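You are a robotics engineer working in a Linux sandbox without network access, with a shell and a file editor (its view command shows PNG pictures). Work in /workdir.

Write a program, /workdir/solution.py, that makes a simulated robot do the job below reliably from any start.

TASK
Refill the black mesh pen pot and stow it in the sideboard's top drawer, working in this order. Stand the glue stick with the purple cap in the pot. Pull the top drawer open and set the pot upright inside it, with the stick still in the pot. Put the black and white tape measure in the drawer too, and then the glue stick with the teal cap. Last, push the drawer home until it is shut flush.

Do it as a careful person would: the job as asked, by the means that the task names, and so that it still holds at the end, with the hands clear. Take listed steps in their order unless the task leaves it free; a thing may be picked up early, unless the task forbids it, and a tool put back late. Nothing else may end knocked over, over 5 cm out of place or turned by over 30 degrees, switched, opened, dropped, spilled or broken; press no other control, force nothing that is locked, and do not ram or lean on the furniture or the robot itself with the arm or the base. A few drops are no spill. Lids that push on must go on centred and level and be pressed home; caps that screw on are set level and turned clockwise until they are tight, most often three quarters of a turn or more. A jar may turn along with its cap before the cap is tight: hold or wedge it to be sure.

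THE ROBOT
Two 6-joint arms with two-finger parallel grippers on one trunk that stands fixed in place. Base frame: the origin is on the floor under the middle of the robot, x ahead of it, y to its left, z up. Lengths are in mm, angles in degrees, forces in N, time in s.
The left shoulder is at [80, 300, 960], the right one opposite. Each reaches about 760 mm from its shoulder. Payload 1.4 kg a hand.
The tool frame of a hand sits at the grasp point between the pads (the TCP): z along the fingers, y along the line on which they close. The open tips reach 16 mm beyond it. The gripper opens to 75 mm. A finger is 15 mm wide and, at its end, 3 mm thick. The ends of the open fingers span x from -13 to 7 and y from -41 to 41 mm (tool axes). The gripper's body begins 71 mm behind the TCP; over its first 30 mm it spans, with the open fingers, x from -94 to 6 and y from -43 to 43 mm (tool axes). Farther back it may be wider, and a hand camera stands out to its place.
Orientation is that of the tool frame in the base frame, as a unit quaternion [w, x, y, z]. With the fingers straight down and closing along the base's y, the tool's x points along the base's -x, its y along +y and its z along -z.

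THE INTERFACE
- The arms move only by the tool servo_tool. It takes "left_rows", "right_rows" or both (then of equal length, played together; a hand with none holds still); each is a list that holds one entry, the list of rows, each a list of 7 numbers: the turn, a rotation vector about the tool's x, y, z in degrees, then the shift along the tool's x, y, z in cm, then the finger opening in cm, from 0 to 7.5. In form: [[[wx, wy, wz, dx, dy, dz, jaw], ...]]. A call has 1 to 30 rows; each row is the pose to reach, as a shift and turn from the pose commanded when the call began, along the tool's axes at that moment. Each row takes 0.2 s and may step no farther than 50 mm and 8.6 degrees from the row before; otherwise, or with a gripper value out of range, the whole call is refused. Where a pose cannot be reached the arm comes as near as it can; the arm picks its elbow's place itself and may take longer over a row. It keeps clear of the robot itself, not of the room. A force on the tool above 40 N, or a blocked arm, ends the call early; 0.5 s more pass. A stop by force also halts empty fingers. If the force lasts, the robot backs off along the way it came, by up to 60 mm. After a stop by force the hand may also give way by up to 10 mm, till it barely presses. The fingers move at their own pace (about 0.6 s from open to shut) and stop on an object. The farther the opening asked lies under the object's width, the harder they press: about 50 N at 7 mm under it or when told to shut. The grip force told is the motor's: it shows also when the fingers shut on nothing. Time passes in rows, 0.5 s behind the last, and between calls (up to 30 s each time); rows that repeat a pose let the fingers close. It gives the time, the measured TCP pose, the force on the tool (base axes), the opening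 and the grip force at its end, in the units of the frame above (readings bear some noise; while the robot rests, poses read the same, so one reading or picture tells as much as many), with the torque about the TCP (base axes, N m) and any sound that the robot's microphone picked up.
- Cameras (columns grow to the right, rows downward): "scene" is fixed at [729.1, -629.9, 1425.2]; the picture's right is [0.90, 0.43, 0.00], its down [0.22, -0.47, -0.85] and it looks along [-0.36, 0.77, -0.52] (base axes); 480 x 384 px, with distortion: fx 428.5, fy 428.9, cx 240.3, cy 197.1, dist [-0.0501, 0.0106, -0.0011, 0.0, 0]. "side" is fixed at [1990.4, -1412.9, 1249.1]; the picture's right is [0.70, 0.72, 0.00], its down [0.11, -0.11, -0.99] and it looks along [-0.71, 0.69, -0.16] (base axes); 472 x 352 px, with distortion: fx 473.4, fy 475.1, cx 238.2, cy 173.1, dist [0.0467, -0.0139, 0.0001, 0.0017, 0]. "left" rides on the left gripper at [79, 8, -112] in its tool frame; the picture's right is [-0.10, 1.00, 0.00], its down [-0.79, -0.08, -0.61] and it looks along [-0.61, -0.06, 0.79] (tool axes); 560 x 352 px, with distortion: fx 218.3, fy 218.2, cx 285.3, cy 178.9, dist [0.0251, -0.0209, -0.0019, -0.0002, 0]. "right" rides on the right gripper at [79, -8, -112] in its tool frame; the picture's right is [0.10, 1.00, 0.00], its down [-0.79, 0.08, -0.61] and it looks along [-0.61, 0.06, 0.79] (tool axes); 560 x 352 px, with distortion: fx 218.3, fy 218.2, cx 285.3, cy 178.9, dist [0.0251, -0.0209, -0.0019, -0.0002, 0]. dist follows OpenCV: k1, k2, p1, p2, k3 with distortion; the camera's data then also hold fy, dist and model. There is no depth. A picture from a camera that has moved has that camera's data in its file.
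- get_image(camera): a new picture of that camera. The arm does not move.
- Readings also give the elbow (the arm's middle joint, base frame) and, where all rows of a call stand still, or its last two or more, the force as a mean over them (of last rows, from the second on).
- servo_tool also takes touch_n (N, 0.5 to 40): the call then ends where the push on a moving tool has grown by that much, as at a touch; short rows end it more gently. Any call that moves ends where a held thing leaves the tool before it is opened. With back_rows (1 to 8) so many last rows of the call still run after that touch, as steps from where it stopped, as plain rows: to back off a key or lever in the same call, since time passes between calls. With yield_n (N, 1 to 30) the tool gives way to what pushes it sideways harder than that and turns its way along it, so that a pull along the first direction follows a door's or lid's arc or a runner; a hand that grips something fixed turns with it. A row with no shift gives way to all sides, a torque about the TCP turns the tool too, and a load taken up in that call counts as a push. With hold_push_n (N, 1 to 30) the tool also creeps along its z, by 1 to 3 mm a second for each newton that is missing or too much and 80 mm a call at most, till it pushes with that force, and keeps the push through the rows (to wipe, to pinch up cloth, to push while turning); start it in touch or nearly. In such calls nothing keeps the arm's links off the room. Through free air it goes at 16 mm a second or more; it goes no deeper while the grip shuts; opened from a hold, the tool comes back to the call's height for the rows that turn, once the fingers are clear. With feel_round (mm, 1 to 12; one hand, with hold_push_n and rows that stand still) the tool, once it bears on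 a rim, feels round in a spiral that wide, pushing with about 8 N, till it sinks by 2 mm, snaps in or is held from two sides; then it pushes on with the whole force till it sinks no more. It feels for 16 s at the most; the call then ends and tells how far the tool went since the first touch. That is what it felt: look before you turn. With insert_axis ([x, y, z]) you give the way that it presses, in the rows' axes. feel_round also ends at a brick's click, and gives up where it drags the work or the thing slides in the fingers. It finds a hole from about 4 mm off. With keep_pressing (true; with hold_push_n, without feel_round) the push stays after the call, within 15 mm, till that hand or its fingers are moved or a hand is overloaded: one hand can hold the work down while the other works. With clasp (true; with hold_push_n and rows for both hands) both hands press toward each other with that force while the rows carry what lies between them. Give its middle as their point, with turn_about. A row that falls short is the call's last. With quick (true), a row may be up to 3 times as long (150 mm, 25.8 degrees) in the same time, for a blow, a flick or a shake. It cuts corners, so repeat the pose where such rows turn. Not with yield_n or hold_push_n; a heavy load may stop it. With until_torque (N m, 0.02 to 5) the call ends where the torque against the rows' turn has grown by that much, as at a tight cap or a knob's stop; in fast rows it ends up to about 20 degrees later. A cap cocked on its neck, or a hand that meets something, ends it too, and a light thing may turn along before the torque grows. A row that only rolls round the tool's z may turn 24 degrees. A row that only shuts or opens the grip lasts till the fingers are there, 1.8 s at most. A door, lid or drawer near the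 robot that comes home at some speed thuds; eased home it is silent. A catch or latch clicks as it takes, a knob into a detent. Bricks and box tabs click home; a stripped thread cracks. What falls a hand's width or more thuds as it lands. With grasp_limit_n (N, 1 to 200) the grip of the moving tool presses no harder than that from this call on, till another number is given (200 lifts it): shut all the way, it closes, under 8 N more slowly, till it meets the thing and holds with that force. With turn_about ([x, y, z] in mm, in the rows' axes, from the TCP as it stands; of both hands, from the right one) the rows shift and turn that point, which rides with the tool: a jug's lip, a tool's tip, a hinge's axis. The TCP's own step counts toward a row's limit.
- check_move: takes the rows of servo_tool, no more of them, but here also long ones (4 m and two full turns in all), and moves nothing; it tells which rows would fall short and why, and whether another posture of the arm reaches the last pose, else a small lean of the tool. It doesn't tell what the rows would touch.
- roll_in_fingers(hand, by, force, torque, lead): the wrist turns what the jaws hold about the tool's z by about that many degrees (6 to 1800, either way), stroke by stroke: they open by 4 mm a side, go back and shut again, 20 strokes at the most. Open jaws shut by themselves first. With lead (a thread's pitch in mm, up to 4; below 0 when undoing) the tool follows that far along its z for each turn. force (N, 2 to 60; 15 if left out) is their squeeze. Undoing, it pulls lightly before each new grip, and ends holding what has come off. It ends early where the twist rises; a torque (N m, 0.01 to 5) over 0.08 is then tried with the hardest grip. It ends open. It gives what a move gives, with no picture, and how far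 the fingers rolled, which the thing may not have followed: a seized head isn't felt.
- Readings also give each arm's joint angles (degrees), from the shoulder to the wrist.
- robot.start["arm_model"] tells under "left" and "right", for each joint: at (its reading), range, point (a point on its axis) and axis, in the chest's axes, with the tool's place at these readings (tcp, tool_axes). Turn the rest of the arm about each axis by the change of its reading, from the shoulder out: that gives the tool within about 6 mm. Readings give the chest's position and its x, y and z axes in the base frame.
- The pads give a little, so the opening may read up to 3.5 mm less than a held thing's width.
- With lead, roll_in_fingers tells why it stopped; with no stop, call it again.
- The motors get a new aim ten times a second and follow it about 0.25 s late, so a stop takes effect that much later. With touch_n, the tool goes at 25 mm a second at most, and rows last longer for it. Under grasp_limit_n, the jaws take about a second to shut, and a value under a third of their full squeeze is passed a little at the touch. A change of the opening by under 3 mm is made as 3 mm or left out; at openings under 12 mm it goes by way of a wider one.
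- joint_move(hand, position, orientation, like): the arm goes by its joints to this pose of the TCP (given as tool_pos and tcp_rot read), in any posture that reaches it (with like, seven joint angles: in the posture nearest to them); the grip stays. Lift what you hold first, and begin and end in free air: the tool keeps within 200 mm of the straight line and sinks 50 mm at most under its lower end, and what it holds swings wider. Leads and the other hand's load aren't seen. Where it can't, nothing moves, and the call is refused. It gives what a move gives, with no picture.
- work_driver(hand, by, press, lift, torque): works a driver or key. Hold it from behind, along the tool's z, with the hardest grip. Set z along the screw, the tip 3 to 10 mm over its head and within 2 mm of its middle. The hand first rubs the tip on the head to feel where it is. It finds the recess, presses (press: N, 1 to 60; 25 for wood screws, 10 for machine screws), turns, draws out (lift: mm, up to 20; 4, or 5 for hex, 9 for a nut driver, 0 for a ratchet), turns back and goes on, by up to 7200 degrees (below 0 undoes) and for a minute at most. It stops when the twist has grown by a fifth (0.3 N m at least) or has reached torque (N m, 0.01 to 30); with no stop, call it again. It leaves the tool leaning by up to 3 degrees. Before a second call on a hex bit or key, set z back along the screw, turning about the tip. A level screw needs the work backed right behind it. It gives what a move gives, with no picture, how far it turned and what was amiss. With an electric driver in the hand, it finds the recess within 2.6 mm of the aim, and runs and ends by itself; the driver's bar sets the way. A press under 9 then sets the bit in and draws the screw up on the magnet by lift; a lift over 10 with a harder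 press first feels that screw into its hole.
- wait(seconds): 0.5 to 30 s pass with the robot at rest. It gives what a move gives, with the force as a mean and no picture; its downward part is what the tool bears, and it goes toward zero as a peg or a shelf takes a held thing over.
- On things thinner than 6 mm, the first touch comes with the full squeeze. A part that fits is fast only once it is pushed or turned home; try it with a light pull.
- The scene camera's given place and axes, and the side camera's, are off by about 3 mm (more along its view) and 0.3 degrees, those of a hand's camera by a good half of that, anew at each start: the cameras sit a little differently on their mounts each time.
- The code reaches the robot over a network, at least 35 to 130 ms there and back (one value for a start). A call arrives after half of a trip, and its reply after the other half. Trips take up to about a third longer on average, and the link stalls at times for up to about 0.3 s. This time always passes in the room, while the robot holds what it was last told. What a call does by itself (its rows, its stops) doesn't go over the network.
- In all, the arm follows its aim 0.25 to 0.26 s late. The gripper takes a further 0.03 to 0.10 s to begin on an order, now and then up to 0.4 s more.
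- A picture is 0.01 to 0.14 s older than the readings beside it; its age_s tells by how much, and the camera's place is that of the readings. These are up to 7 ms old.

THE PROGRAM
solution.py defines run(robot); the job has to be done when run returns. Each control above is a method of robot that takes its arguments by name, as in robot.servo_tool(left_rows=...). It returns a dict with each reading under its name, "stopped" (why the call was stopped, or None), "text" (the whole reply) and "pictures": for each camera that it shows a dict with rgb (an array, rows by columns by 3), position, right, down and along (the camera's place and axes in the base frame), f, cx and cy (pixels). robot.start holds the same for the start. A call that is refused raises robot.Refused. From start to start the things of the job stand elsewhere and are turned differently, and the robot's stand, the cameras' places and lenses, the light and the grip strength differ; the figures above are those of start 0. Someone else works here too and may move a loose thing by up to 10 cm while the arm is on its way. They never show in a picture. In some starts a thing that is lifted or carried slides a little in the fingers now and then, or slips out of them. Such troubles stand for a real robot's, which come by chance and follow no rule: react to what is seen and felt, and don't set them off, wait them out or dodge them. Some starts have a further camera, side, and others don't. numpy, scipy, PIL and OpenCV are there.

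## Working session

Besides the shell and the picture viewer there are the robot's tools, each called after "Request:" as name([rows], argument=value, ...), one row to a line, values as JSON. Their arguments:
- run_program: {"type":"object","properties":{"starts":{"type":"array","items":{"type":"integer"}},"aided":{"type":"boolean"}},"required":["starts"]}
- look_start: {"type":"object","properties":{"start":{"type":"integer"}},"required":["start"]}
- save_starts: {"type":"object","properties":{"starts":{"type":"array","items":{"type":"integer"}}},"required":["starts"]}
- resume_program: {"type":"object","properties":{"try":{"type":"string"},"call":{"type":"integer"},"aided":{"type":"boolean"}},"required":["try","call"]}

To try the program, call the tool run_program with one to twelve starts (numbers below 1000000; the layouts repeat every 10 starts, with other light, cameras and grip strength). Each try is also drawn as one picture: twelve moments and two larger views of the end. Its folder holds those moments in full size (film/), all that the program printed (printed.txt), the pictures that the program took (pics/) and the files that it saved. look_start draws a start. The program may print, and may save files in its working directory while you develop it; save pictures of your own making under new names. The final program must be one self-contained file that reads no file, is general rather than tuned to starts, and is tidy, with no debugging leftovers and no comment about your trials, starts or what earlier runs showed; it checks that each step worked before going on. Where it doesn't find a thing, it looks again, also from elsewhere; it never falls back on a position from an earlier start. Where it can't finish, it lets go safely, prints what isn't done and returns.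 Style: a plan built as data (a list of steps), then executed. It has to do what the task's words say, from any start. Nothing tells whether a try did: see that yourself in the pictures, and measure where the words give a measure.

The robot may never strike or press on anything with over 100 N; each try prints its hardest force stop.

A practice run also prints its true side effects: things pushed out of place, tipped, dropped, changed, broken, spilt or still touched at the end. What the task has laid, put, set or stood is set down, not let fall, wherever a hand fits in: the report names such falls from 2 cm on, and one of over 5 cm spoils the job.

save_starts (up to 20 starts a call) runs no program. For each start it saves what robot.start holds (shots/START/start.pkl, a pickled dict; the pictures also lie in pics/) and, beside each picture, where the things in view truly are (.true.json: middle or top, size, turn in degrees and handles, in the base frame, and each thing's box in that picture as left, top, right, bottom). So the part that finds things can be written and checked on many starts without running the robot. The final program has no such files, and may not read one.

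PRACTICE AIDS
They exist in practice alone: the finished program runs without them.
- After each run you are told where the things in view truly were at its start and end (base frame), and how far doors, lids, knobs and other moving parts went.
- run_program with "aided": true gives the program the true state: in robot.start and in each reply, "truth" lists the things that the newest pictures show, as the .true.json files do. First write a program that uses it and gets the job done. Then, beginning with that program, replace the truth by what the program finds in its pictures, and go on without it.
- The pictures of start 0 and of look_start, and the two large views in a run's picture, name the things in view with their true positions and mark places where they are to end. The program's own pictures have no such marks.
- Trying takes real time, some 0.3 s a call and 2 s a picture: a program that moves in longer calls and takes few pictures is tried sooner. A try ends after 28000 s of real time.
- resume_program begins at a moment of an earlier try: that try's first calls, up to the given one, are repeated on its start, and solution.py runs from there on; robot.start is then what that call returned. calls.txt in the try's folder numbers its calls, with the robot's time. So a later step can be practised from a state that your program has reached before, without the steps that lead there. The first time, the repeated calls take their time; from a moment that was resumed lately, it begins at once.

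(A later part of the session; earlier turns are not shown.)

```bash
cd /workdir; ls; ls runs | tail -20; cat build.sh; wc -l solution.py dev/p_*.py; ls runs/033_start303; cat runs/033_start303/printed.txt; cat runs/033_start303/calls.txt | tail -150
```

```text
build.sh
dev
inj.sh
mont.py
pics
runs
shots
solution.py
start0
tab.py
view
031_start155
032_start157
032_start159
032_start160
032_start162
032_start164
032_start165
032_start166
032_start167
032_start168
032_start169
033_start300
033_start302
033_start303
033_start304
033_start305
033_start306
033_start307
033_start308
033_start309
#!/bin/sh
cd /workdir/dev; cat p_motion.py p_vision.py p_job.py > ../solution.py; [ "$1" = final ] || cat log.py >> ../solution.py
python3 -m py_compile ../solution.py && wc -l ../solution.py; rm -rf ../__pycache__
  1439 solution.py
   780 dev/p_job.py
   612 dev/p_job_v1.py
   715 dev/p_job_v2.py
   733 dev/p_job_v3.py
   349 dev/p_motion.py
   282 dev/p_motion_v1.py
   310 dev/p_motion_v2.py
   311 dev/p_motion_v3.py
   310 dev/p_vision.py
   294 dev/p_vision_v1.py
   303 dev/p_vision_v2.py
   306 dev/p_vision_v3.py
  6744 total
calls.txt
film
film.png
pics
printed.txt
solution.py
39 62.6 s servo_tool
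40 64.5 s servo_tool
41 64.5 s get_image
42 67.6 s servo_tool
43 71.7 s servo_tool
44 71.7 s get_image
45 74.3 s servo_tool
46 75.2 s servo_tool
47 76.2 s servo_tool
48 77.1 s servo_tool
49 78.1 s servo_tool
50 78.1 s get_image
51 80.0 s servo_tool
52 80.9 s servo_tool
53 81.9 s servo_tool
54 81.9 s get_image
55 83.9 s servo_tool
56 84.9 s servo_tool
57 84.9 s get_image
58 86.0 s servo_tool
59 86.9 s servo_tool
60 87.0 s get_image
61 88.0 s servo_tool
62 89.0 s servo_tool
63 89.9 s servo_tool
64 90.0 s get_image
65 91.8 s servo_tool
66 96.6 s servo_tool
67 98.3 s servo_tool
68 99.9 s servo_tool
69 102.0 s servo_tool
70 107.3 s servo_tool
71 111.0 s servo_tool
72 111.0 s get_image
73 115.5 s servo_tool
74 115.6 s get_image
75 119.3 s servo_tool
76 120.8 s servo_tool
77 121.8 s servo_tool
78 121.8 s get_image
79 124.0 s servo_tool
80 124.9 s servo_tool
81 125.0 s get_image
82 126.8 s servo_tool
83 128.7 s servo_tool
84 131.1 s servo_tool
85 134.8 s servo_tool
86 137.8 s servo_tool
87 139.9 s servo_tool
88 140.8 s servo_tool
89 141.8 s servo_tool
90 143.8 s servo_tool
91 144.7 s servo_tool
92 145.6 s servo_tool
93 146.6 s servo_tool
94 147.5 s servo_tool
95 148.5 s servo_tool
96 149.4 s servo_tool
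97 150.4 s servo_tool
98 151.3 s servo_tool
99 153.3 s servo_tool
100 155.7 s servo_tool
101 158.6 s servo_tool
102 161.1 s servo_tool
103 161.1 s get_image
104 166.4 s servo_tool
105 166.4 s get_image
106 169.8 s servo_tool
107 171.3 s servo_tool
108 172.3 s servo_tool
109 172.3 s get_image
110 173.5 s servo_tool
111 174.5 s servo_tool
112 175.4 s servo_tool
113 175.5 s get_image
114 177.6 s servo_tool
115 178.6 s servo_tool
116 178.6 s get_image
117 179.8 s servo_tool
118 180.8 s servo_tool
119 180.8 s get_image
120 183.0 s servo_tool
121 184.9 s servo_tool
122 187.3 s servo_tool
123 193.0 s servo_tool
124 196.0 s servo_tool
125 198.1 s servo_tool
126 199.1 s servo_tool
127 200.0 s servo_tool
128 201.0 s servo_tool
129 202.9 s servo_tool
130 203.9 s servo_tool
131 204.8 s servo_tool
132 205.8 s servo_tool
133 206.8 s servo_tool
134 207.7 s servo_tool
135 208.7 s servo_tool
136 209.6 s servo_tool
137 210.6 s servo_tool
138 211.5 s servo_tool
139 213.9 s servo_tool
140 216.3 s servo_tool
141 219.2 s servo_tool
142 221.5 s servo_tool
143 221.5 s get_image
144 226.7 s servo_tool
145 226.8 s get_image
146 229.9 s servo_tool
147 231.4 s servo_tool
148 232.4 s servo_tool
149 232.5 s get_image
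150 234.7 s servo_tool
151 235.7 s servo_tool
152 235.7 s get_image
153 237.7 s servo_tool
154 239.7 s servo_tool
155 242.1 s servo_tool
156 247.5 s servo_tool
157 250.4 s servo_tool
158 252.6 s servo_tool
159 253.5 s servo_tool
160 255.5 s servo_tool
161 256.4 s servo_tool
162 257.4 s servo_tool
163 258.4 s servo_tool
164 259.4 s servo_tool
165 260.9 s servo_tool
166 263.3 s servo_tool
167 266.0 s servo_tool
168 269.3 s servo_tool
169 269.3 s get_image
170 273.2 s servo_tool
171 277.4 s servo_tool
172 281.5 s servo_tool
173 285.7 s servo_tool
174 289.2 s servo_tool
175 291.0 s servo_tool
176 292.6 s servo_tool
177 294.1 s servo_tool
178 295.7 s servo_tool
179 297.2 s servo_tool
180 298.2 s servo_tool
181 299.1 s servo_tool
182 300.1 s servo_tool
183 301.0 s servo_tool
184 302.0 s servo_tool
185 304.5 s servo_tool
186 310.0 s servo_tool
187 310.1 s get_image
188 314.4 s servo_tool
```

```bash
cd /workdir; cat dev/p_motion.py
```

```text
"""Refills the pen pot and stows it in the sideboard's top drawer, with the tape measure and a second glue stick.

Things are found by fitting their outlines to the pictures: first in the scene camera's, then in those of the hand's
camera, which steers the last of each approach. Grasps, places and ways are chosen with a model of the arm.
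The job itself is PLAN, at the end of this file. Lengths are in mm, angles in degrees and forces in N.
"""
import itertools
from collections import namedtuple
from dataclasses import dataclass

import cv2
import numpy as np
from scipy.ndimage import map_coordinates
from scipy.spatial.transform import Rotation

UP = np.array([0.0, 0.0, 1.0])

# The sideboard, in its own axes: u to the right along its front, v into it and z up,
# from the floor under the knob of the shut top drawer.
TOP_Z, TOP_U, TOP_V = 800.0, 695.0, (10.0, 430.0)
FRONT_V, KNOB_Z, KNOB_WIDTH = 22.0, 660.0, 34.0
FLOOR_Z, INSIDE_U, INSIDE_V = 576.0, 185.0, (54.0, 373.0)
ENOUGH_PULL = 180.0  # The least opening that lets a hand into the drawer.
PUSHED_V = 6.0  # Where the tool is when its fingertips touch the shut drawer.

STICK_R, STICK_H, CAP_Z, CAP_GRIP = 12.3, 97.0, 58.0, 78.0
POT_R, POT_H, POT_FLOOR = 39.0, 98.0, 4.0

CAMERA = np.array([79.0, 0.0, -112.0])  # A hand's camera, in tool axes.


class Trouble(Exception):
    """A step did not work out."""


class Missing(Trouble):
    """A thing is not to be found on the sideboard's top."""


# ---------------------------------------------------------------- geometry

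def heading_vector(degrees):
    angle = np.radians(degrees)
    return np.stack([np.cos(angle), np.sin(angle), 0 * angle], -1)


def wrap(degrees):
    return (degrees + 180.0) % 360.0 - 180.0


def ring(radius, *heights, count=24):
    """Points on level circles round the z axis."""
    return np.array([radius * heading_vector(a) + z * UP for z in heights for a in np.arange(count) * 360 / count])


def cuboid(xs, ys, zs):
    """The grid of all points with these coordinates."""
    return np.array(list(itertools.product(xs, ys, zs)), float).reshape(-1, 3)


def apart(places, others, gap):
    """The places that lie farther than the gap from all the others."""
    return places[(np.linalg.norm(places[:, None] - np.reshape(others, (-1, 3)), axis=2) > gap).all(1)]


def pose(position, heading, lean, bank=0.0):
    """A hand pose: x, y, z, its heading, its lean forward from straight down, and its bank about the heading."""
    return np.stack(np.broadcast_arrays(*np.moveaxis(position, -1, 0), heading, lean, bank), -1).astype(float)


def shifted(p, shift):
    return np.r_[p[:3] + shift, p[3:]]


def tool_axes(poses):
    """The tool's axes, as the columns of a matrix, for one pose or many."""
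    return Rotation.from_euler("ZXY", poses[..., [3, 5, 4]] * [1, 1, -1] + [0, 0, 180], degrees=True).as_matrix()


def line(start, end, step=20.0, turn=5.0):
    """Poses on the way from start to end, without the start."""
    count = np.ceil(max(np.linalg.norm(end[:3] - start[:3]) / step, np.abs(end[3:] - start[3:]).max() / turn, 1))
    return start + np.arange(1, count + 1)[:, None] / count * (end - start)


def damped(short, before):
    """The step that makes up for what is short: less than that, if the step before it overshot."""
    return 0.4 * short if short @ before < 0 else short


class Arm:
    """Reach and shape of one arm."""

    WRIST = np.array([43.9, 0.0, 166.3])
    UPPER, FORE, LINK, SHOULDER, CRANK = 264.0, 252.3, 74.0, 20.0, 13.75
    SPAN = UPPER + FORE - 4
    LOW = np.array([-148.0, -88.0, 25.0, -88.0, 2.0, -118.0])
    HIGH = np.array([173.0, 118.0, 175.0, 88.0, 178.0, 118.0])

    def __init__(self, side):
        self.sign = 1.0 if side == "left" else -1.0
        self.base = np.array([60.0, 300.0 * self.sign, 960.0])
        self.unreached = []  # Poses at which the arm did not arrive; they are not planned again.

    def azimuth(self, point):
        return np.degrees(np.arctan2(point[1] - self.base[1], point[0] - self.base[0]))

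    def unwound(self, heading, point):
        """The same heading, within half a turn of the arm's direction to the point."""
        return self.azimuth(point) + wrap(heading - self.azimuth(point))

    def solve(self, poses):
        """For each pose, the degrees left to the nearest joint limit, and spheres round the links."""
        axes = tool_axes(poses)
        wrist = poses[:, :3] - axes @ self.WRIST - self.base
        swing = np.arctan2(wrist[:, 1], wrist[:, 0])
        out = np.stack([np.cos(swing), np.sin(swing), 0 * swing], -1)
        x, z = axes[..., 0], axes[..., 2]
        sideways = np.arcsin(np.clip(np.cross(out, z)[:, 2], -1, 1))
        pitch = np.arctan2((z * out).sum(-1), z[:, 2]) % (2 * np.pi)
        hinge = -np.cos(pitch)[:, None] * out + np.sin(pitch)[:, None] * UP
        roll = np.arctan2((np.cross(x, hinge) * z).sum(-1), -(hinge * x).sum(-1))
        r = np.hypot(wrist[:, 0], wrist[:, 1]) - self.SHOULDER - self.LINK * np.sin(pitch)
        h = wrist[:, 2] - self.LINK * np.cos(pitch)
        span = np.hypot(r, h)
        a, b = self.UPPER, self.FORE
        lift = np.arctan2(r, h) - np.arccos(np.clip((a * a + span ** 2 - b * b) / (2 * a * span), -1, 1))
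        bend = np.arccos(np.clip((span ** 2 - a * a - b * b) / (2 * a * b), -1, 1)) + np.radians(self.CRANK)
        joints = np.degrees(np.stack(
            [-self.sign * swing, lift, bend, pitch - lift - bend, np.pi / 2 + sideways, roll], -1))
        spare = np.minimum(np.minimum(joints - self.LOW, self.HIGH - joints).min(-1), 1 + (self.SPAN - span) / 2)
        for p in self.unreached:
            spare = np.minimum(spare, np.abs((poses - p) / [4, 4, 4, 1, 1, 1]).max(1) - 5)
        shoulder = self.base + self.SHOULDER * out
        elbow = shoulder + a * (np.sin(lift)[:, None] * out + np.cos(lift)[:, None] * UP)
        joint = shoulder + r[:, None] * out + h[:, None] * UP
        links = [self.base + wrist + 65 * hinge] + [joint + t * (elbow - joint) for t in (0, 0.25, 0.5, 0.75, 1)]
        return spare, np.stack(links, 1), np.array([42.0, 50.0, 45.0, 45.0, 45.0, 55.0])

    def unstretched(self, poses):
        """The poses, drawn toward the shoulder where they would bring the elbow too near to straight."""
        x, y, h = (self.solve(poses)[1][:, 1] - self.base).T
        excess = np.hypot(x, y) - self.SHOULDER - np.sqrt(np.maximum(self.SPAN ** 2 - h ** 2, 0))
        return poses - np.maximum(excess, 0)[:, None] * pose(heading_vector(np.degrees(np.arctan2(y, x))), 0, 0)

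    def spheres(self, opening):
        """Spheres (x, y, z, radius) round the fingers and round the rest of the hand, in tool axes."""
        finger = [(-2, 2, 8, 9), (-16, 4, -10, 13), (0, 4, -10, 8), (-5, 11, -35, 13), (-35, 11, -38, 15)]
        knuckle = [(-10, 21, -66, 17), (-44, 21, -66, 17), (-76, 21, -76, 17)]
        fingers, body = ([(x, s * (opening / 2 + y), z, r) for x, y, z, r in part for s in (-1, 1)]
                         for part in (finger, knuckle))
        body += [(x, y, -90, 25) for x in (-20, -68) for y in (-25, 25)]
        body += [(-44, 0, -125, 36), (-44, 0, -166, 40), (82, 8 * self.sign, -116, 22), (40, 0, -125, 12)]
        return np.array(fingers, float), np.array(body, float)


def solid(centre, yaw, half, z_range, rounding=0.0):
    """An upright box with rounded corners; with no half widths it is a cylinder."""
    return [centre[0], centre[1], np.radians(yaw), half[0], half[1], rounding, *z_range]


def distance(points, solids):
    """Signed distance from each point to the nearest of the solids."""
    nearest = np.full(points.shape[:-1], np.inf)
    for x, y, yaw, half_a, half_b, rounding, low, high in solids:
        dx, dy = points[..., 0] - x, points[..., 1] - y
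        a = np.abs(dx * np.cos(yaw) + dy * np.sin(yaw)) - half_a
        b = np.abs(dy * np.cos(yaw) - dx * np.sin(yaw)) - half_b
        flat = np.hypot(np.maximum(a, 0), np.maximum(b, 0)) + np.minimum(np.maximum(a, b), 0) - rounding
        tall = np.maximum(low - points[..., 2], points[..., 2] - high)
        gap = np.hypot(np.maximum(flat, 0), np.maximum(tall, 0)) + np.minimum(np.maximum(flat, tall), 0)
        nearest = np.minimum(nearest, gap)
    return nearest


@dataclass
class Sideboard:
    """Where the sideboard stands, and how far its top drawer is pulled out."""

    origin: np.ndarray
    yaw: float
    pulled: float = 0.0

    @property
    def u(self):
        return heading_vector(self.yaw)

    @property
    def v(self):
        return heading_vector(self.yaw + 90)

    def point(self, u, v, z):
        return self.origin + np.multiply.outer(u, self.u) + np.multiply.outer(v, self.v) + np.multiply.outer(z, UP)

    def local(self, points):
        return (points - self.origin) @ np.stack([self.u, self.v, UP], 1)

    def top(self):
        return self.point(*cuboid(np.arange(-TOP_U, TOP_U, 6), np.arange(*TOP_V, 6), (TOP_Z,)).T)

    def floor(self):
        """Points of the drawer's floor, short of its walls and as far as it is drawn out."""
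        return self.point(*cuboid(np.arange(-160, 161, 4), np.arange(80 - self.pulled, -10, 4), (FLOOR_Z,)).T)

    def lies_under(self, points):
        """For each point, whether the top or the open drawer would catch what falls from it."""
        u, v, _ = self.local(points).T
        return (v > 30) | (np.abs(u) < INSIDE_U - 20) & (v > INSIDE_V[0] + 20 - self.pulled)

    def wood(self, eye):
        """Points that span the top, and the front too if the eye is low."""
        heights = [TOP_Z] if eye[2] > TOP_Z + 100 else np.arange(100, TOP_Z + 1, 50)
        return self.point(*cuboid(np.linspace(-TOP_U, TOP_U, 29), np.linspace(*TOP_V, 8), heights).T)

    def box(self, us, vs, zs):
        centre = self.point(np.mean(us), np.mean(vs), 0.0)
        return solid(centre, self.yaw, (np.ptp(us) / 2, np.ptp(vs) / 2), zs)

    def solids(self, knob=True):
        """The carcass with the wall behind it, and the drawer's front, rim, rails and knob."""
        out = self.pulled
        parts = [self.box((-TOP_U, TOP_U), TOP_V, (775, TOP_Z)),
                 self.box((-3000, 3000), (TOP_V[1] + 5, 900), (0, 3000)),
                 self.box((-228, 228), (22 - out, 42 - out), (543, 777)),
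                 self.box((-200, 200), (42 - out, INSIDE_V[0] - out), (543, 690)),
                 self.box((-TOP_U, TOP_U), (22, TOP_V[1]), (0, 543))]
        for s in (-1, 1):
            parts += [self.box((s * INSIDE_U, s * 200), (42 - out, 22), (543, 722)),
                      self.box((s * 200, s * TOP_U), (22, TOP_V[1]), (0, 775))]
        return parts + ([self.box((-17, 17), (-9 - out, 22 - out), (KNOB_Z - 17, KNOB_Z + 17))] if knob else [])


TRUNK = solid((30, 0), 0, (131, 432), (790, 860))
TRUNK_CORNERS = cuboid((-101, 161), (-432, 432), (790, 860))


# ---------------------------------------------------------------- moving

class Hand:
    """Drives one hand through poses and keeps its readings."""

    def __init__(self, robot, side):
        self.robot, self.side, self.arm = robot, side, Arm(side)
        self.clicked, self.in_step = False, True
        self.droop = Rotation.identity()
        self.read(robot.start)
        self.jaw = min(self.width, 75.0)
        self.take_reading_as_aim()
        self.rest = pose((270, 390 * self.arm.sign, 1040), 20 * self.arm.sign, 20)

    def read(self, reply):
        self.quaternion, self.joints = reply[self.side + "_tcp_rot"], reply[self.side + "_joint angles"]
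        self.axes = Rotation.from_quat(np.roll(self.quaternion, -1)).as_matrix()
        self.position = np.array(reply[self.side + "_tool_pos"], float)
        self.force = np.array(reply[self.side + "_ft_force"], float)
        self.width = reply[self.side + "_grip_width"]
        self.clicked |= "click" in reply.get("heard", "")

    def take_reading_as_aim(self):
        heading, bank, pitch = Rotation.from_matrix(self.axes).as_euler("ZXY", degrees=True)
        self.aim = pose(self.position, self.arm.unwound(heading, self.position), wrap(180 - pitch), bank)
        self.aim_axes = self.axes

    def get_in_step(self):
        """After a call has ended early, commands the pose that is read, so that the aim is known again."""
        self.take_reading_as_aim()
        try:
            reply = self.robot.joint_move(hand=self.side, position=self.position.tolist(),
                                          orientation=self.quaternion, like=self.joints)
        except self.robot.Refused:
            self.in_step = False
            return
        self.read(reply)
        self.in_step = True
        if reply["stopped"]:
            self.take_reading_as_aim()

    def play(self, poses):
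        """Runs through the poses, one a row. Tells whether the hand got through unstopped."""
        for chunk in np.array_split(self.arm.unstretched(poses), np.ceil(len(poses) / 30)):
            turns = Rotation.from_matrix(self.aim_axes.T @ tool_axes(chunk)).as_rotvec(degrees=True)
            shifts = (chunk[:, :3] - self.aim[:3]) @ self.aim_axes / 10
            rows = np.c_[turns, shifts, np.full(len(chunk), self.jaw / 10)].tolist()
            reply = self.robot.servo_tool(**{self.side + "_rows": [rows]})
            self.read(reply)
            self.aim, self.aim_axes = chunk[-1].copy(), tool_axes(chunk[-1])
            astray = np.linalg.norm(self.position - self.aim[:3]) > 30 + 2 * np.linalg.norm(self.force)
            if reply["stopped"] or "out of reach" in reply["text"] or astray:
                self.get_in_step()
                return False
        if not self.in_step:
            self.get_in_step()
        return True

    def move(self, *waypoints, speed=180.0):
        """Goes through the waypoints at so many mm a second, starting and ending gently."""
        knots = np.array([self.aim, *waypoints])
        legs = np.diff(knots, axis=0)
        rows = np.maximum(np.linalg.norm(legs[:, :3], axis=1) / (0.2 * speed),
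                          np.linalg.norm(legs[:, 3:], axis=1) / min(6.5, speed / 20))
        marks = np.r_[0, np.cumsum(rows + 1e-6)]
        count = int(np.ceil(marks[-1])) + (2 if marks[-1] > 1 else 0)
        pace = np.minimum(1.0, np.minimum(np.arange(1, count + 1), np.arange(count, 0, -1)) * 0.35)
        times = np.cumsum(pace) / pace.sum() * marks[-1]
        poses = np.stack([np.interp(times, marks, column) for column in knots.T], 1)
        return self.play(np.vstack([poses, poses[-1]]))

    def rise(self, height):
        """Goes straight up to the height, unless the hand is there already."""
        return self.move(shifted(self.aim, max(height - self.aim[2], 0) * UP), speed=70)

    def settle(self, goal, speed=60.0):
        """Goes to the goal and takes out what the soft joints leave short of it."""
        done, before = self.move(goal, speed=speed), np.zeros(3)
        for _ in range(3):
            short = goal[:3] - self.position
            aim = shifted(self.aim, damped(short, before))
            blocked = np.linalg.norm(aim - goal) > 18 or np.linalg.norm(self.force) > 16
            if not done or blocked or np.linalg.norm(short) < 2.5:
                break
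            done, before = self.move(aim), short
        return done and np.linalg.norm((goal[:3] - self.position) * [1, 1, 0.7]) < 10

    def grip(self, opening):
        self.jaw = opening
        return self.play(np.tile(self.aim, (4, 1)))

    def correction(self):
        """The turn from the hand's attitude as it reads to its attitude as the camera has shown it."""
        return Rotation.from_matrix(self.axes @ self.droop.as_matrix() @ self.axes.T)

    def correct(self, turn):
        """Adds a turn that the camera has shown to the correction."""
        self.droop = Rotation.from_matrix(self.axes.T @ turn.as_matrix() @ self.axes) * self.droop

    def hulls(self, with_arm):
        """Point sets whose hulls cover the fingers and the gripper's body, and the rest of the arm if asked."""
        half = self.width / 2
        parts = [np.vstack([cuboid(xs, (s * (half - 0.5), s * (half + thick)), (z,))
                            for xs, thick, z in (((-10, 8), 4, 17), ((-78, 8), 38, -58), ((-78, 8), 20, -75))])
                 for s in (-1, 1)] + [cuboid((-94, 8), (-52, 52), (-66, -110))]
        if with_arm:
            parts += [cuboid((-90, 0), (-45, 45), (-100, -210)), cuboid((0, 105), (-30, 30), (-95, -140))]
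        parts = [self.position + part @ self.axes.T for part in parts]
        if with_arm:
            joints = np.vstack([self.arm.solve(self.aim[None])[1][0], self.arm.base])
            cube = cuboid(*[(-40, 40)] * 3)
            parts += [np.vstack([a + cube, b + cube]) for a, b in zip(joints, joints[1:])]
        return parts
```

```bash
cd /workdir; sed -n 1,400p dev/p_job.py
```

```text
# ---------------------------------------------------------------- planning

Grip = namedtuple("Grip", "height opening widths release leans sides", defaults=(range(0, 51, 5), (0,)))
Grip.__doc__ = "How high to take a thing, how wide to open, the widths that show a hold, and how far to let go."
Form = namedtuple("Form", "outlines tiers sure grip is_round", defaults=(None, False))
Form.__doc__ = """One way for a thing to rest, about its foot. It takes up tiers (half length, rounding, low, high),
and a sighting of it counts from the quality sure on."""


def stick_forms(colour, taken_at):
    """A stick as it stands, and as it lies, to be taken so far from its base."""
    outlines = stick_outlines(colour)
    return [Form(outlines, [(0, STICK_R, 0, STICK_H)], 0.5, Grip(86, 62, (17, 28), 10), is_round=True),
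            Form(toppled(outlines, "y", (-taken_at, 0, STICK_R)), [(taken_at - STICK_R, STICK_R, 0, 25)], 0.55,
                 Grip(20, 44, (17, 28), 10, range(-25, 46, 5)))]


# Each thing as it stands, and as it lies after a fall.
FORMS = {
    "purple stick": stick_forms("purple", CAP_GRIP),
    "teal stick": stick_forms("teal", STICK_H / 2),
    "pot": [Form(pot_outlines(), [(0, 40, 0, 102)], 0.45, Grip(91, 28, (1.5, 10), 14, sides=(-42, 42)), is_round=True)],
    "tape": [Form(tape_outlines(), [(22, 17, 0, 67)], 0.6, Grip(46, 72, (26, 38), 16)),
             Form(toppled(tape_outlines()[::3], "x", (0, 32, 16)), [(0, 38, 0, 32)], 0.6,
                  Grip(22, 75, (55, 71), 10, range(0, 31, 5)))],
    "bottle": [Form(bottle_outlines(),
                    [(24, 29, 0, 135), (16, 24, 0, 165), (0, 22, 0, 200), (40, 19, 195, 275)], 0.34)],
    "sponge": [Form([Outline("green", cuboid((-45, 45), (-30.5, 30.5), (25, 32)))], [(15, 31, 0, 25)], 0.6)],
}

# Where each thing is best put in the drawer, as u and v with the drawer shut.
WISHED_PLACES = {"pot": (100, 135), "tape": (10, 180), "teal stick": (-40, 125)}


class Grasp(namedtuple("Grasp", "name form heading lean side height")):
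    """The hand's attitude, and how far to the left of the thing's foot and above it the pads sit."""

    def at(self, foot, above=0.0):
        beside = self.side * heading_vector(self.heading + 90)
        return pose(foot + beside + (self.height + above) * UP, self.heading, self.lean)

    def way_in(self, foot):
        """Poses on a way down to the foot that begins nearer to the robot, as the arm reaches less far high up."""
        ahead = heading_vector(self.heading)
        return np.stack([self.at(foot - back * ahead, above)
                         for back, above in ((55, 260), (20, 180), (0, 120), (0, 65), (0, 0))], -2)

    def load(self):
        """Spheres round the held thing, in tool axes."""
        half, radius, low, high = self.form.tiers[0]
        inset = min(radius, (high - low) / 2)
        heights = np.linspace(low + inset, high - inset, 4)
        centres = np.unique(cuboid(np.linspace(-half, half, 4), (0,), heights), axis=0)
        hand = self._replace(heading=0).at(np.zeros(3))
        return np.c_[(centres - hand[:3]) @ tool_axes(hand), np.full(len(centres), radius)]


def thing_solids(thing):
    z = thing.position[2]
    return [solid(thing.position, yaw_of(thing.turn), (half, 0), (z + low, z + high), radius)
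            for half, radius, low, high in thing.form.tiers]


def sight_form(view, form, places):
    """The best sighting of a thing in this form at the places, or None."""
    # A stick's white body does not show against the drawer's grey floor.
    by_cap = (places[:, 2] < KNOB_Z).any() and form.outlines[0].colour in ("purple", "teal")
    heights = [-12, 0, 12] if view.on_hand else [0]
    if view.on_hand and not form.is_round and form.tiers[0][3] < 30:
        heights.append(30)  # A lying stick may rest on the sponge.
    front = np.degrees(np.arctan2(-view.axes[1, 2], -view.axes[0, 2]))
    found = search(view, form.outlines[:1] if by_cap else form.outlines, np.vstack([places + z * UP for z in heights]),
                   yaws(front) if form.is_round else yaws(*range(0, 360, 15)),
                   (30, 30, 10, 2, 2, 30) if view.on_hand else (30, 30, 2, 1, 1, 30), 3.0 if view.on_hand else 2.0)
    return found and found._replace(form=form)


def margins(arm, poses, opening, solids, load=None):
    """For each pose, the degrees to spare at the joints and the gap between the arm and the solids."""
    flat = poses.reshape(-1, 6)
    spare, links, radii = arm.solve(flat)
    spheres = np.vstack([*arm.spheres(opening), *([] if load is None else [load])])
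    centres = flat[:, None, :3] + spheres[:, :3] @ tool_axes(flat).transpose(0, 2, 1)
    shoulder = solid(arm.base, 0, (0, 0), (800, 1030), 62)
    gap = np.minimum((distance(centres, solids + [shoulder]) - spheres[:, 3]).min(1),
                     (distance(links, solids) - radii).min(1))
    return spare.reshape(poses.shape[:-1]), gap.reshape(poses.shape[:-1])


def merit(arm, ways, opening, solids, load=None, ample=35.0):
    """Rates each way, a row of poses. Below zero it is out of reach or runs into something."""
    spare, gap = (values.min(-1) for values in margins(arm, np.asarray(ways), opening, solids, load))
    return 30 + np.minimum(gap, ample) + np.minimum(spare, 12) - 200 * (spare < 3) - 100 * (gap < 2)


def look_pose(target, height, heading, lean, angle=18.0):
    """The pose at this height from which the hand's camera shows the target just ahead of the fingers."""
    camera = tool_axes(pose(np.zeros(3), 0, lean)) @ CAMERA
    back = (height + camera[2] - target[2]) * np.tan(np.radians(lean + angle)) + camera[0]
    return pose(target * [1, 1, 0] - back * heading_vector(heading) + height * UP, heading, lean)


def within_reach(arm, p):
    """The pose, drawn back toward the shoulder as far as the joints need it."""
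    poses = p - np.outer((0, 25, 50, 75), np.r_[heading_vector(arm.azimuth(p)), 0, 0, 0])
    return poses[np.minimum(arm.solve(poses)[0], 6).argmax()]


def grasp_look(arm, grasp, foot):
    """The pose for a first close look at a thing that is to be taken."""
    return within_reach(arm, look_pose(grasp.at(foot, -35)[:3], foot[2] + 150, grasp.heading, grasp.lean))


def lifted(arm, p):
    """A pose above p that carries a thing clear of the others."""
    return within_reach(arm, shifted(p, 130 * UP - 30 * heading_vector(arm.azimuth(p))))


# ---------------------------------------------------------------- the job

class Job:
    """What the robot knows of the room, and the steps that it can take and check."""

    def __init__(self, robot):
        self.robot = robot
        self.hands = [Hand(robot, "left"), Hand(robot, "right")]
        self.hand = self.hands[0]
        self.board = None
        self.things = {}  # The last sighting of each thing.
        self.fallen = set()  # Things that may no longer stand.
        self.empty = []  # Places where a close look has shown nothing.
        self.home = None  # Where the purple stick stood.
        self.clutter = np.zeros((0, 3))  # What lay in the drawer before.
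        self.stick_offset = np.zeros(3)  # From the pot's middle to the cap of the stick in it.
        self.grasp = None  # How the hand in use holds a thing.

    # Looking

    def view(self, camera=None):
        """A new picture, by default from the hand in use, with the robot and its load left out."""
        hand = self.hand
        camera = camera or hand.side
        view = View(self.robot.get_image(camera=camera)["pictures"][camera], camera == hand.side, self.board)
        for other in self.hands:
            for hull in other.hulls(with_arm=other.side != camera):
                view.hide(hull)
        if self.grasp:
            load = self.grasp.load()
            corners = load[:, None, :3] + 0.85 * load[:, None, 3:] * cuboid(*[(-1, 1)] * 3)
            view.hide(hand.position + corners.reshape(-1, 3) @ hand.axes.T)
        if view.on_hand:
            view.turn_about(hand.position, hand.correction())
        else:
            view.hide(TRUNK_CORNERS)
        return view

    def around(self, name, radius):
        """Places within the radius of where a thing was last seen."""
        steps = np.arange(-radius, radius + 1, 5)
        x, y, z = self.things[name].position
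        return cuboid(x + steps, y + steps, (TOP_Z if z > KNOB_Z else FLOOR_Z,))

    def spot(self, name, view, places, sure=None, form=None):
        """Looks for a thing at the places, and notes where and how it rests. Tells whether it is there."""
        lookalike, gap = ("bottle", 110) if name == "sponge" else ("pot", 42)
        if name != lookalike and lookalike in self.things:
            places = apart(places, [self.things[lookalike].position], gap)
        forms = [form] if form else FORMS[name] if name in self.fallen else FORMS[name][:1]
        found = max(filter(None, (sight_form(view, form, places) for form in forms)),
                    key=lambda sighting: sighting.quality, default=None)
        if found is None or found.quality < (sure or found.form.sure):
            return False
        pivot, turn = self.hand.position if view.on_hand else found.position, righting(found)
        self.things[name] = turned(found, pivot, turn)
        if view.on_hand and found.quality > 0.6 and found.form.grip and found.form is FORMS[name][0]:
            view.turn_about(pivot, turn ** 0.7)
            self.hand.correct(turn ** 0.7)
        return True

    def spot_stick_in_pot(self, view):
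        """Finds the purple cap within the pot's rim."""
        foot = self.things["pot"].position
        steps = np.arange(-32, 33, 4)
        places = cuboid(steps, steps, (POT_FLOOR, POT_FLOOR - 10))
        places = places[np.hypot(places[:, 0], places[:, 1]) < 33]
        cap = search(view, stick_outlines("purple")[:1], foot + places, yaws(0), (10, 10, 4, 10, 10, 1), 3.0, 3)
        if cap is None or cap.quality < 0.4:
            return False
        self.stick_offset = (cap.position + cap.turn.apply(90 * UP) - foot) * [1, 1, 0]
        return True

    def on_top(self):
        """The things of the job that were last seen on the sideboard's top."""
        return [name for name, thing in self.things.items() if thing.form.grip and thing.position[2] > KNOB_Z]

    def look_down(self, target, height, turn=0):
        """Takes the hand to where its camera shows the target from above. Tells whether there is such a pose."""
        arm = self.hand.arm
        options = cuboid(range(turn - 30, turn + 31, 15), [self.grasp.lean] if self.grasp else range(0, 41, 5), (0,))
        poses = np.array([look_pose(target, height, arm.azimuth(target) + t, lean, 20) for t, lean, _ in options])
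        merits = merit(arm, poses[:, None], 75, self.solids()) - 0.2 * np.abs(options - [turn, 0, 0]).sum(1)
        if merits.max() > 0:
            self.travel(self.hand, poses[merits.argmax()])
        return merits.max() > 0

    def viewpoints(self):
        """Views of the whole top: from the scene camera, then from the hands at places along its front."""
        for hand in self.hands:
            self.travel(hand, hand.rest)
        yield self.view("scene")
        for u in (-300, 0, -550, 300):
            target = self.board.point(u, 200.0, TOP_Z)
            if not self.grasp:
                self.use_nearest(target)
            if self.look_down(target, 1030):
                yield self.view()

    def seek(self, *names):
        """Looks for things all over the top, except where a close look has shown none."""
        missing = list(names)
        for name in missing:
            self.things.pop(name, None)
        for view in self.viewpoints():
            places = apart(sight_bare_top(view, self.board), self.empty, 40)
            missing = [name for name in missing if not self.spot(name, view, places)]
            if not missing:
                return
        needed = [name for name in missing if FORMS[name][0].grip]
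        if needed:
            self.fallen.update(needed)
            self.empty.clear()
            raise Missing("cannot find the " + " or the ".join(needed))

    # Moving

    def solids(self, *without):
        parts = [TRUNK] + (self.board.solids() if self.board else [])
        for name, sighting in self.things.items():
            if name not in without:
                parts += thing_solids(sighting)
        return parts

    def neighbours(self, name):
        return [part for part in self.solids(name) if part[-1] > TOP_Z]

    def use(self, hand):
        if hand is not self.hand:
            self.travel(self.hand, self.hand.rest)
        self.hand = hand

    def use_nearest(self, point):
        self.use(min(self.hands, key=lambda hand: np.linalg.norm(point - hand.arm.base)))

    def travel(self, hand, goal):
        """Takes the hand to the goal by the way with the most room."""
        start, held = hand.aim, self.grasp if hand is self.hand else None
        if np.abs(goal - start).max() < 1:
            return

        def raised(p, height, back):
            lean = p[4] if held else np.clip(p[4], 15, 45)
            return pose([*(p[:3] - back * heading_vector(hand.arm.azimuth(p)))[:2], max(height, p[2])], p[3], lean)

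        def rating(route):
            way = np.vstack([line(a, b) for a, b in zip([start] + route, route)])
            spare, gap = margins(hand.arm, way, max(hand.width, hand.jaw), self.solids(held and held.name),
                                 held and held.load())
            from_ends = np.minimum(*(np.linalg.norm(way[:, :3] - p[:3], axis=1) for p in (start, goal)))
            gap = gap + np.maximum(0, 25 - 0.4 * from_ends)
            length = len(way) + (4 * np.sum(~self.board.lies_under(way[:, :3])) if held else 0)
            return min(gap.min(), 40) + min(spare.min(), 6) - 200 * (spare.min() < 1) - 0.15 * length

        routes = [[goal]]
        for height, back in itertools.product((860, 930, 980, 1030, 1070), (0, 50, 110, -50)):
            first, last = raised(start, height, back), raised(goal, height, back)
            routes += [[first, last, goal], [first, goal], [last, goal]]
        if held:
            u = np.clip(self.board.local(start[:3])[0], -150, 150)
            routes += [[np.r_[self.board.point(u, 45.0, z), (start[3:] + goal[3:]) / 2], goal]
                       for z in (start[2], (start[2] + goal[2]) / 2)]
        arrived = hand.move(*max(routes, key=rating), speed=120 if held else 180)
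        self.check_grip()
        if not arrived and np.abs((hand.aim - goal) * [1, 1, 1, 3, 3, 3]).max() > 20:
            hand.arm.unreached.append(goal)
            raise Trouble(f"the {hand.side} arm was stopped on its way")

    def check_grip(self):
        """Takes the hand clear and raises Trouble if what it held is gone."""
        if self.grasp and self.hand.width < self.grasp.form.grip.widths[0]:
            name, self.grasp = self.grasp.name, None
            self.fallen.add(name)
            del self.things[name]
            self.hand.rise(TOP_Z + 150)
            raise Trouble(f"the {name} slipped out of the fingers")

    # Taking and setting down

    def plan_grasp(self, name, plan_drop):
        """The grasp with the most room, both here and where the thing is to go, and whether it fits here."""
        arm, thing = self.hand.arm, self.things[name]
        grip, foot, ahead = thing.form.grip, thing.position, arm.azimuth(thing.position)
        fans = ([ahead + np.arange(-100, 101, 10)] if thing.form.is_round else
                [np.array([arm.unwound(yaw_of(thing.turn) + turn, foot)]) for turn in (0, 180)])
        solids, options = self.neighbours(name), []
        for headings, side, lean in itertools.product(fans, grip.sides, grip.leans):
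            grasps = [Grasp(name, thing.form, heading, lean, side, grip.height) for heading in headings]
            ways = [[g.at(foot), g.at(foot, 40), grasp_look(arm, g, foot), lifted(arm, g.at(foot))] for g in grasps]
            merits = merit(arm, ways, grip.opening, solids) - 0.05 * np.abs(headings - ahead)
            if name == "pot":
                merits += [min(np.linalg.norm(self.stick_offset - 0.55 * side * heading_vector(g.heading + 90)), 28)
                           for g in grasps]
            grasp, fits = grasps[merits.argmax()], merits.max() > -85
            options.append((fits, merits.max() + (plan_drop(grasp)[0] if fits else 0) - 0.4 * abs(lean - 20), grasp))
        fits, _, grasp = max(options, key=lambda option: option[:2])
        return grasp, fits

    def look_over(self, name):
        """Finds a thing and its neighbours with the hand's camera. Tells whether it rests as it did."""
        view, before = self.view(), dict(self.things)
        if not self.spot(name, view, self.around(name, 140)):
            self.empty.append(before[name].position)
            self.seek(name)
            return False
        shift = self.things[name].position - before[name].position
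        stayed = np.linalg.norm(shift) < 45 and self.things[name].form is before[name].form
        if stayed:
            # The others were placed by the same camera, so they share this offset.
            self.things.update({other: thing._replace(position=thing.position + shift * [1, 1, 0])
                                for other, thing in before.items() if other != name and thing.position[2] > KNOB_Z})
        for other in set(self.on_top()) - {name, self.grasp and self.grasp.name}:
            self.spot(other, view, self.around(other, 140), sure=0.7)
        if name == "pot" and not self.grasp:
            self.spot_stick_in_pot(view)
        return stayed

    def over(self, grasp, above):
        """The pose so far above the grasp. One that is to be clear of the thing errs on the high side."""
        foot = self.things[grasp.name].position
        return grasp.at(foot, above and above + max(TOP_Z - foot[2], 0))

    def close_in(self, grasp):
        """Brings the open fingers round the thing, steering by the hand's camera."""
        hand, name, grip = self.hand, grasp.name, grasp.form.grip
        gap = margins(hand.arm, grasp.at(self.things[name].position), grip.opening, self.neighbours(name))[1]
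        hand.jaw = min(max(grip.opening - 2 * (12 - gap), grip.widths[1] + 12), grip.opening)
        self.travel(hand, self.over(grasp, 50))
        for above, weight, within in ((38, 0.3, 6.0), (0, 0.6, 4.0)):
            goal, before = self.over(grasp, above), np.zeros(3)
            for _ in range(4):
                if not hand.settle(goal):
                    return False
                if not self.spot(name, self.view(), self.around(name, 20), 0.4, grasp.form):
                    # A thing that lies between the fingers may be lost in their shadow; the grip will tell.
                    return above == 0 and name in self.fallen
                short = self.over(grasp, above)[:3] - hand.position
                off = np.linalg.norm(short * [1, 1, weight])
                if off < within:
                    break
                goal, before = np.r_[hand.position + damped(short, before), goal[3:]], short
            if off > 11:
                return False
        return True

    def pick(self, name, plan_drop):
        """Finds a thing, takes hold of it and lifts it; plan_drop rates a grasp for what is to follow."""
        if name not in self.on_top():
            self.seek(name)
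        for _ in range(6):
            self.use_nearest(self.things[name].position)
            hand = self.hand
            grasp, _ = self.plan_grasp(name, plan_drop)
            grip = grasp.form.grip
            hand.jaw = grip.opening
            self.travel(hand, grasp_look(hand.arm, grasp, self.things[name].position))
            if not self.look_over(name):
                continue
            grasp, fits = self.plan_grasp(name, plan_drop)
            if not fits:
                raise Trouble(f"no way for the fingers to get at the {name}")
            if self.close_in(grasp):
                opening = hand.jaw
                hand.grip(0)
                if grip.widths[0] < hand.width < grip.widths[1]:
                    break
                hand.grip(opening)
            hand.rise(self.over(grasp, 55)[2])
        else:
            raise Trouble(f"cannot get hold of the {name}")
        height = np.clip(hand.position[2] - TOP_Z, grip.height - 20, grip.height + 15)
        self.grasp = grasp._replace(side=np.sign(grasp.side) * POT_R, height=height)
        for goal, speed in ((shifted(hand.aim, 30 * UP), 50), (lifted(hand.arm, hand.aim), 100)):
            hand.move(goal, speed=speed)
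            self.check_grip()

    def take(self, name, plan_drop):
        """Picks a thing off the top. Tells if it is not there: it may have fallen where it was to go."""
        try:
            self.pick(name, plan_drop)
```

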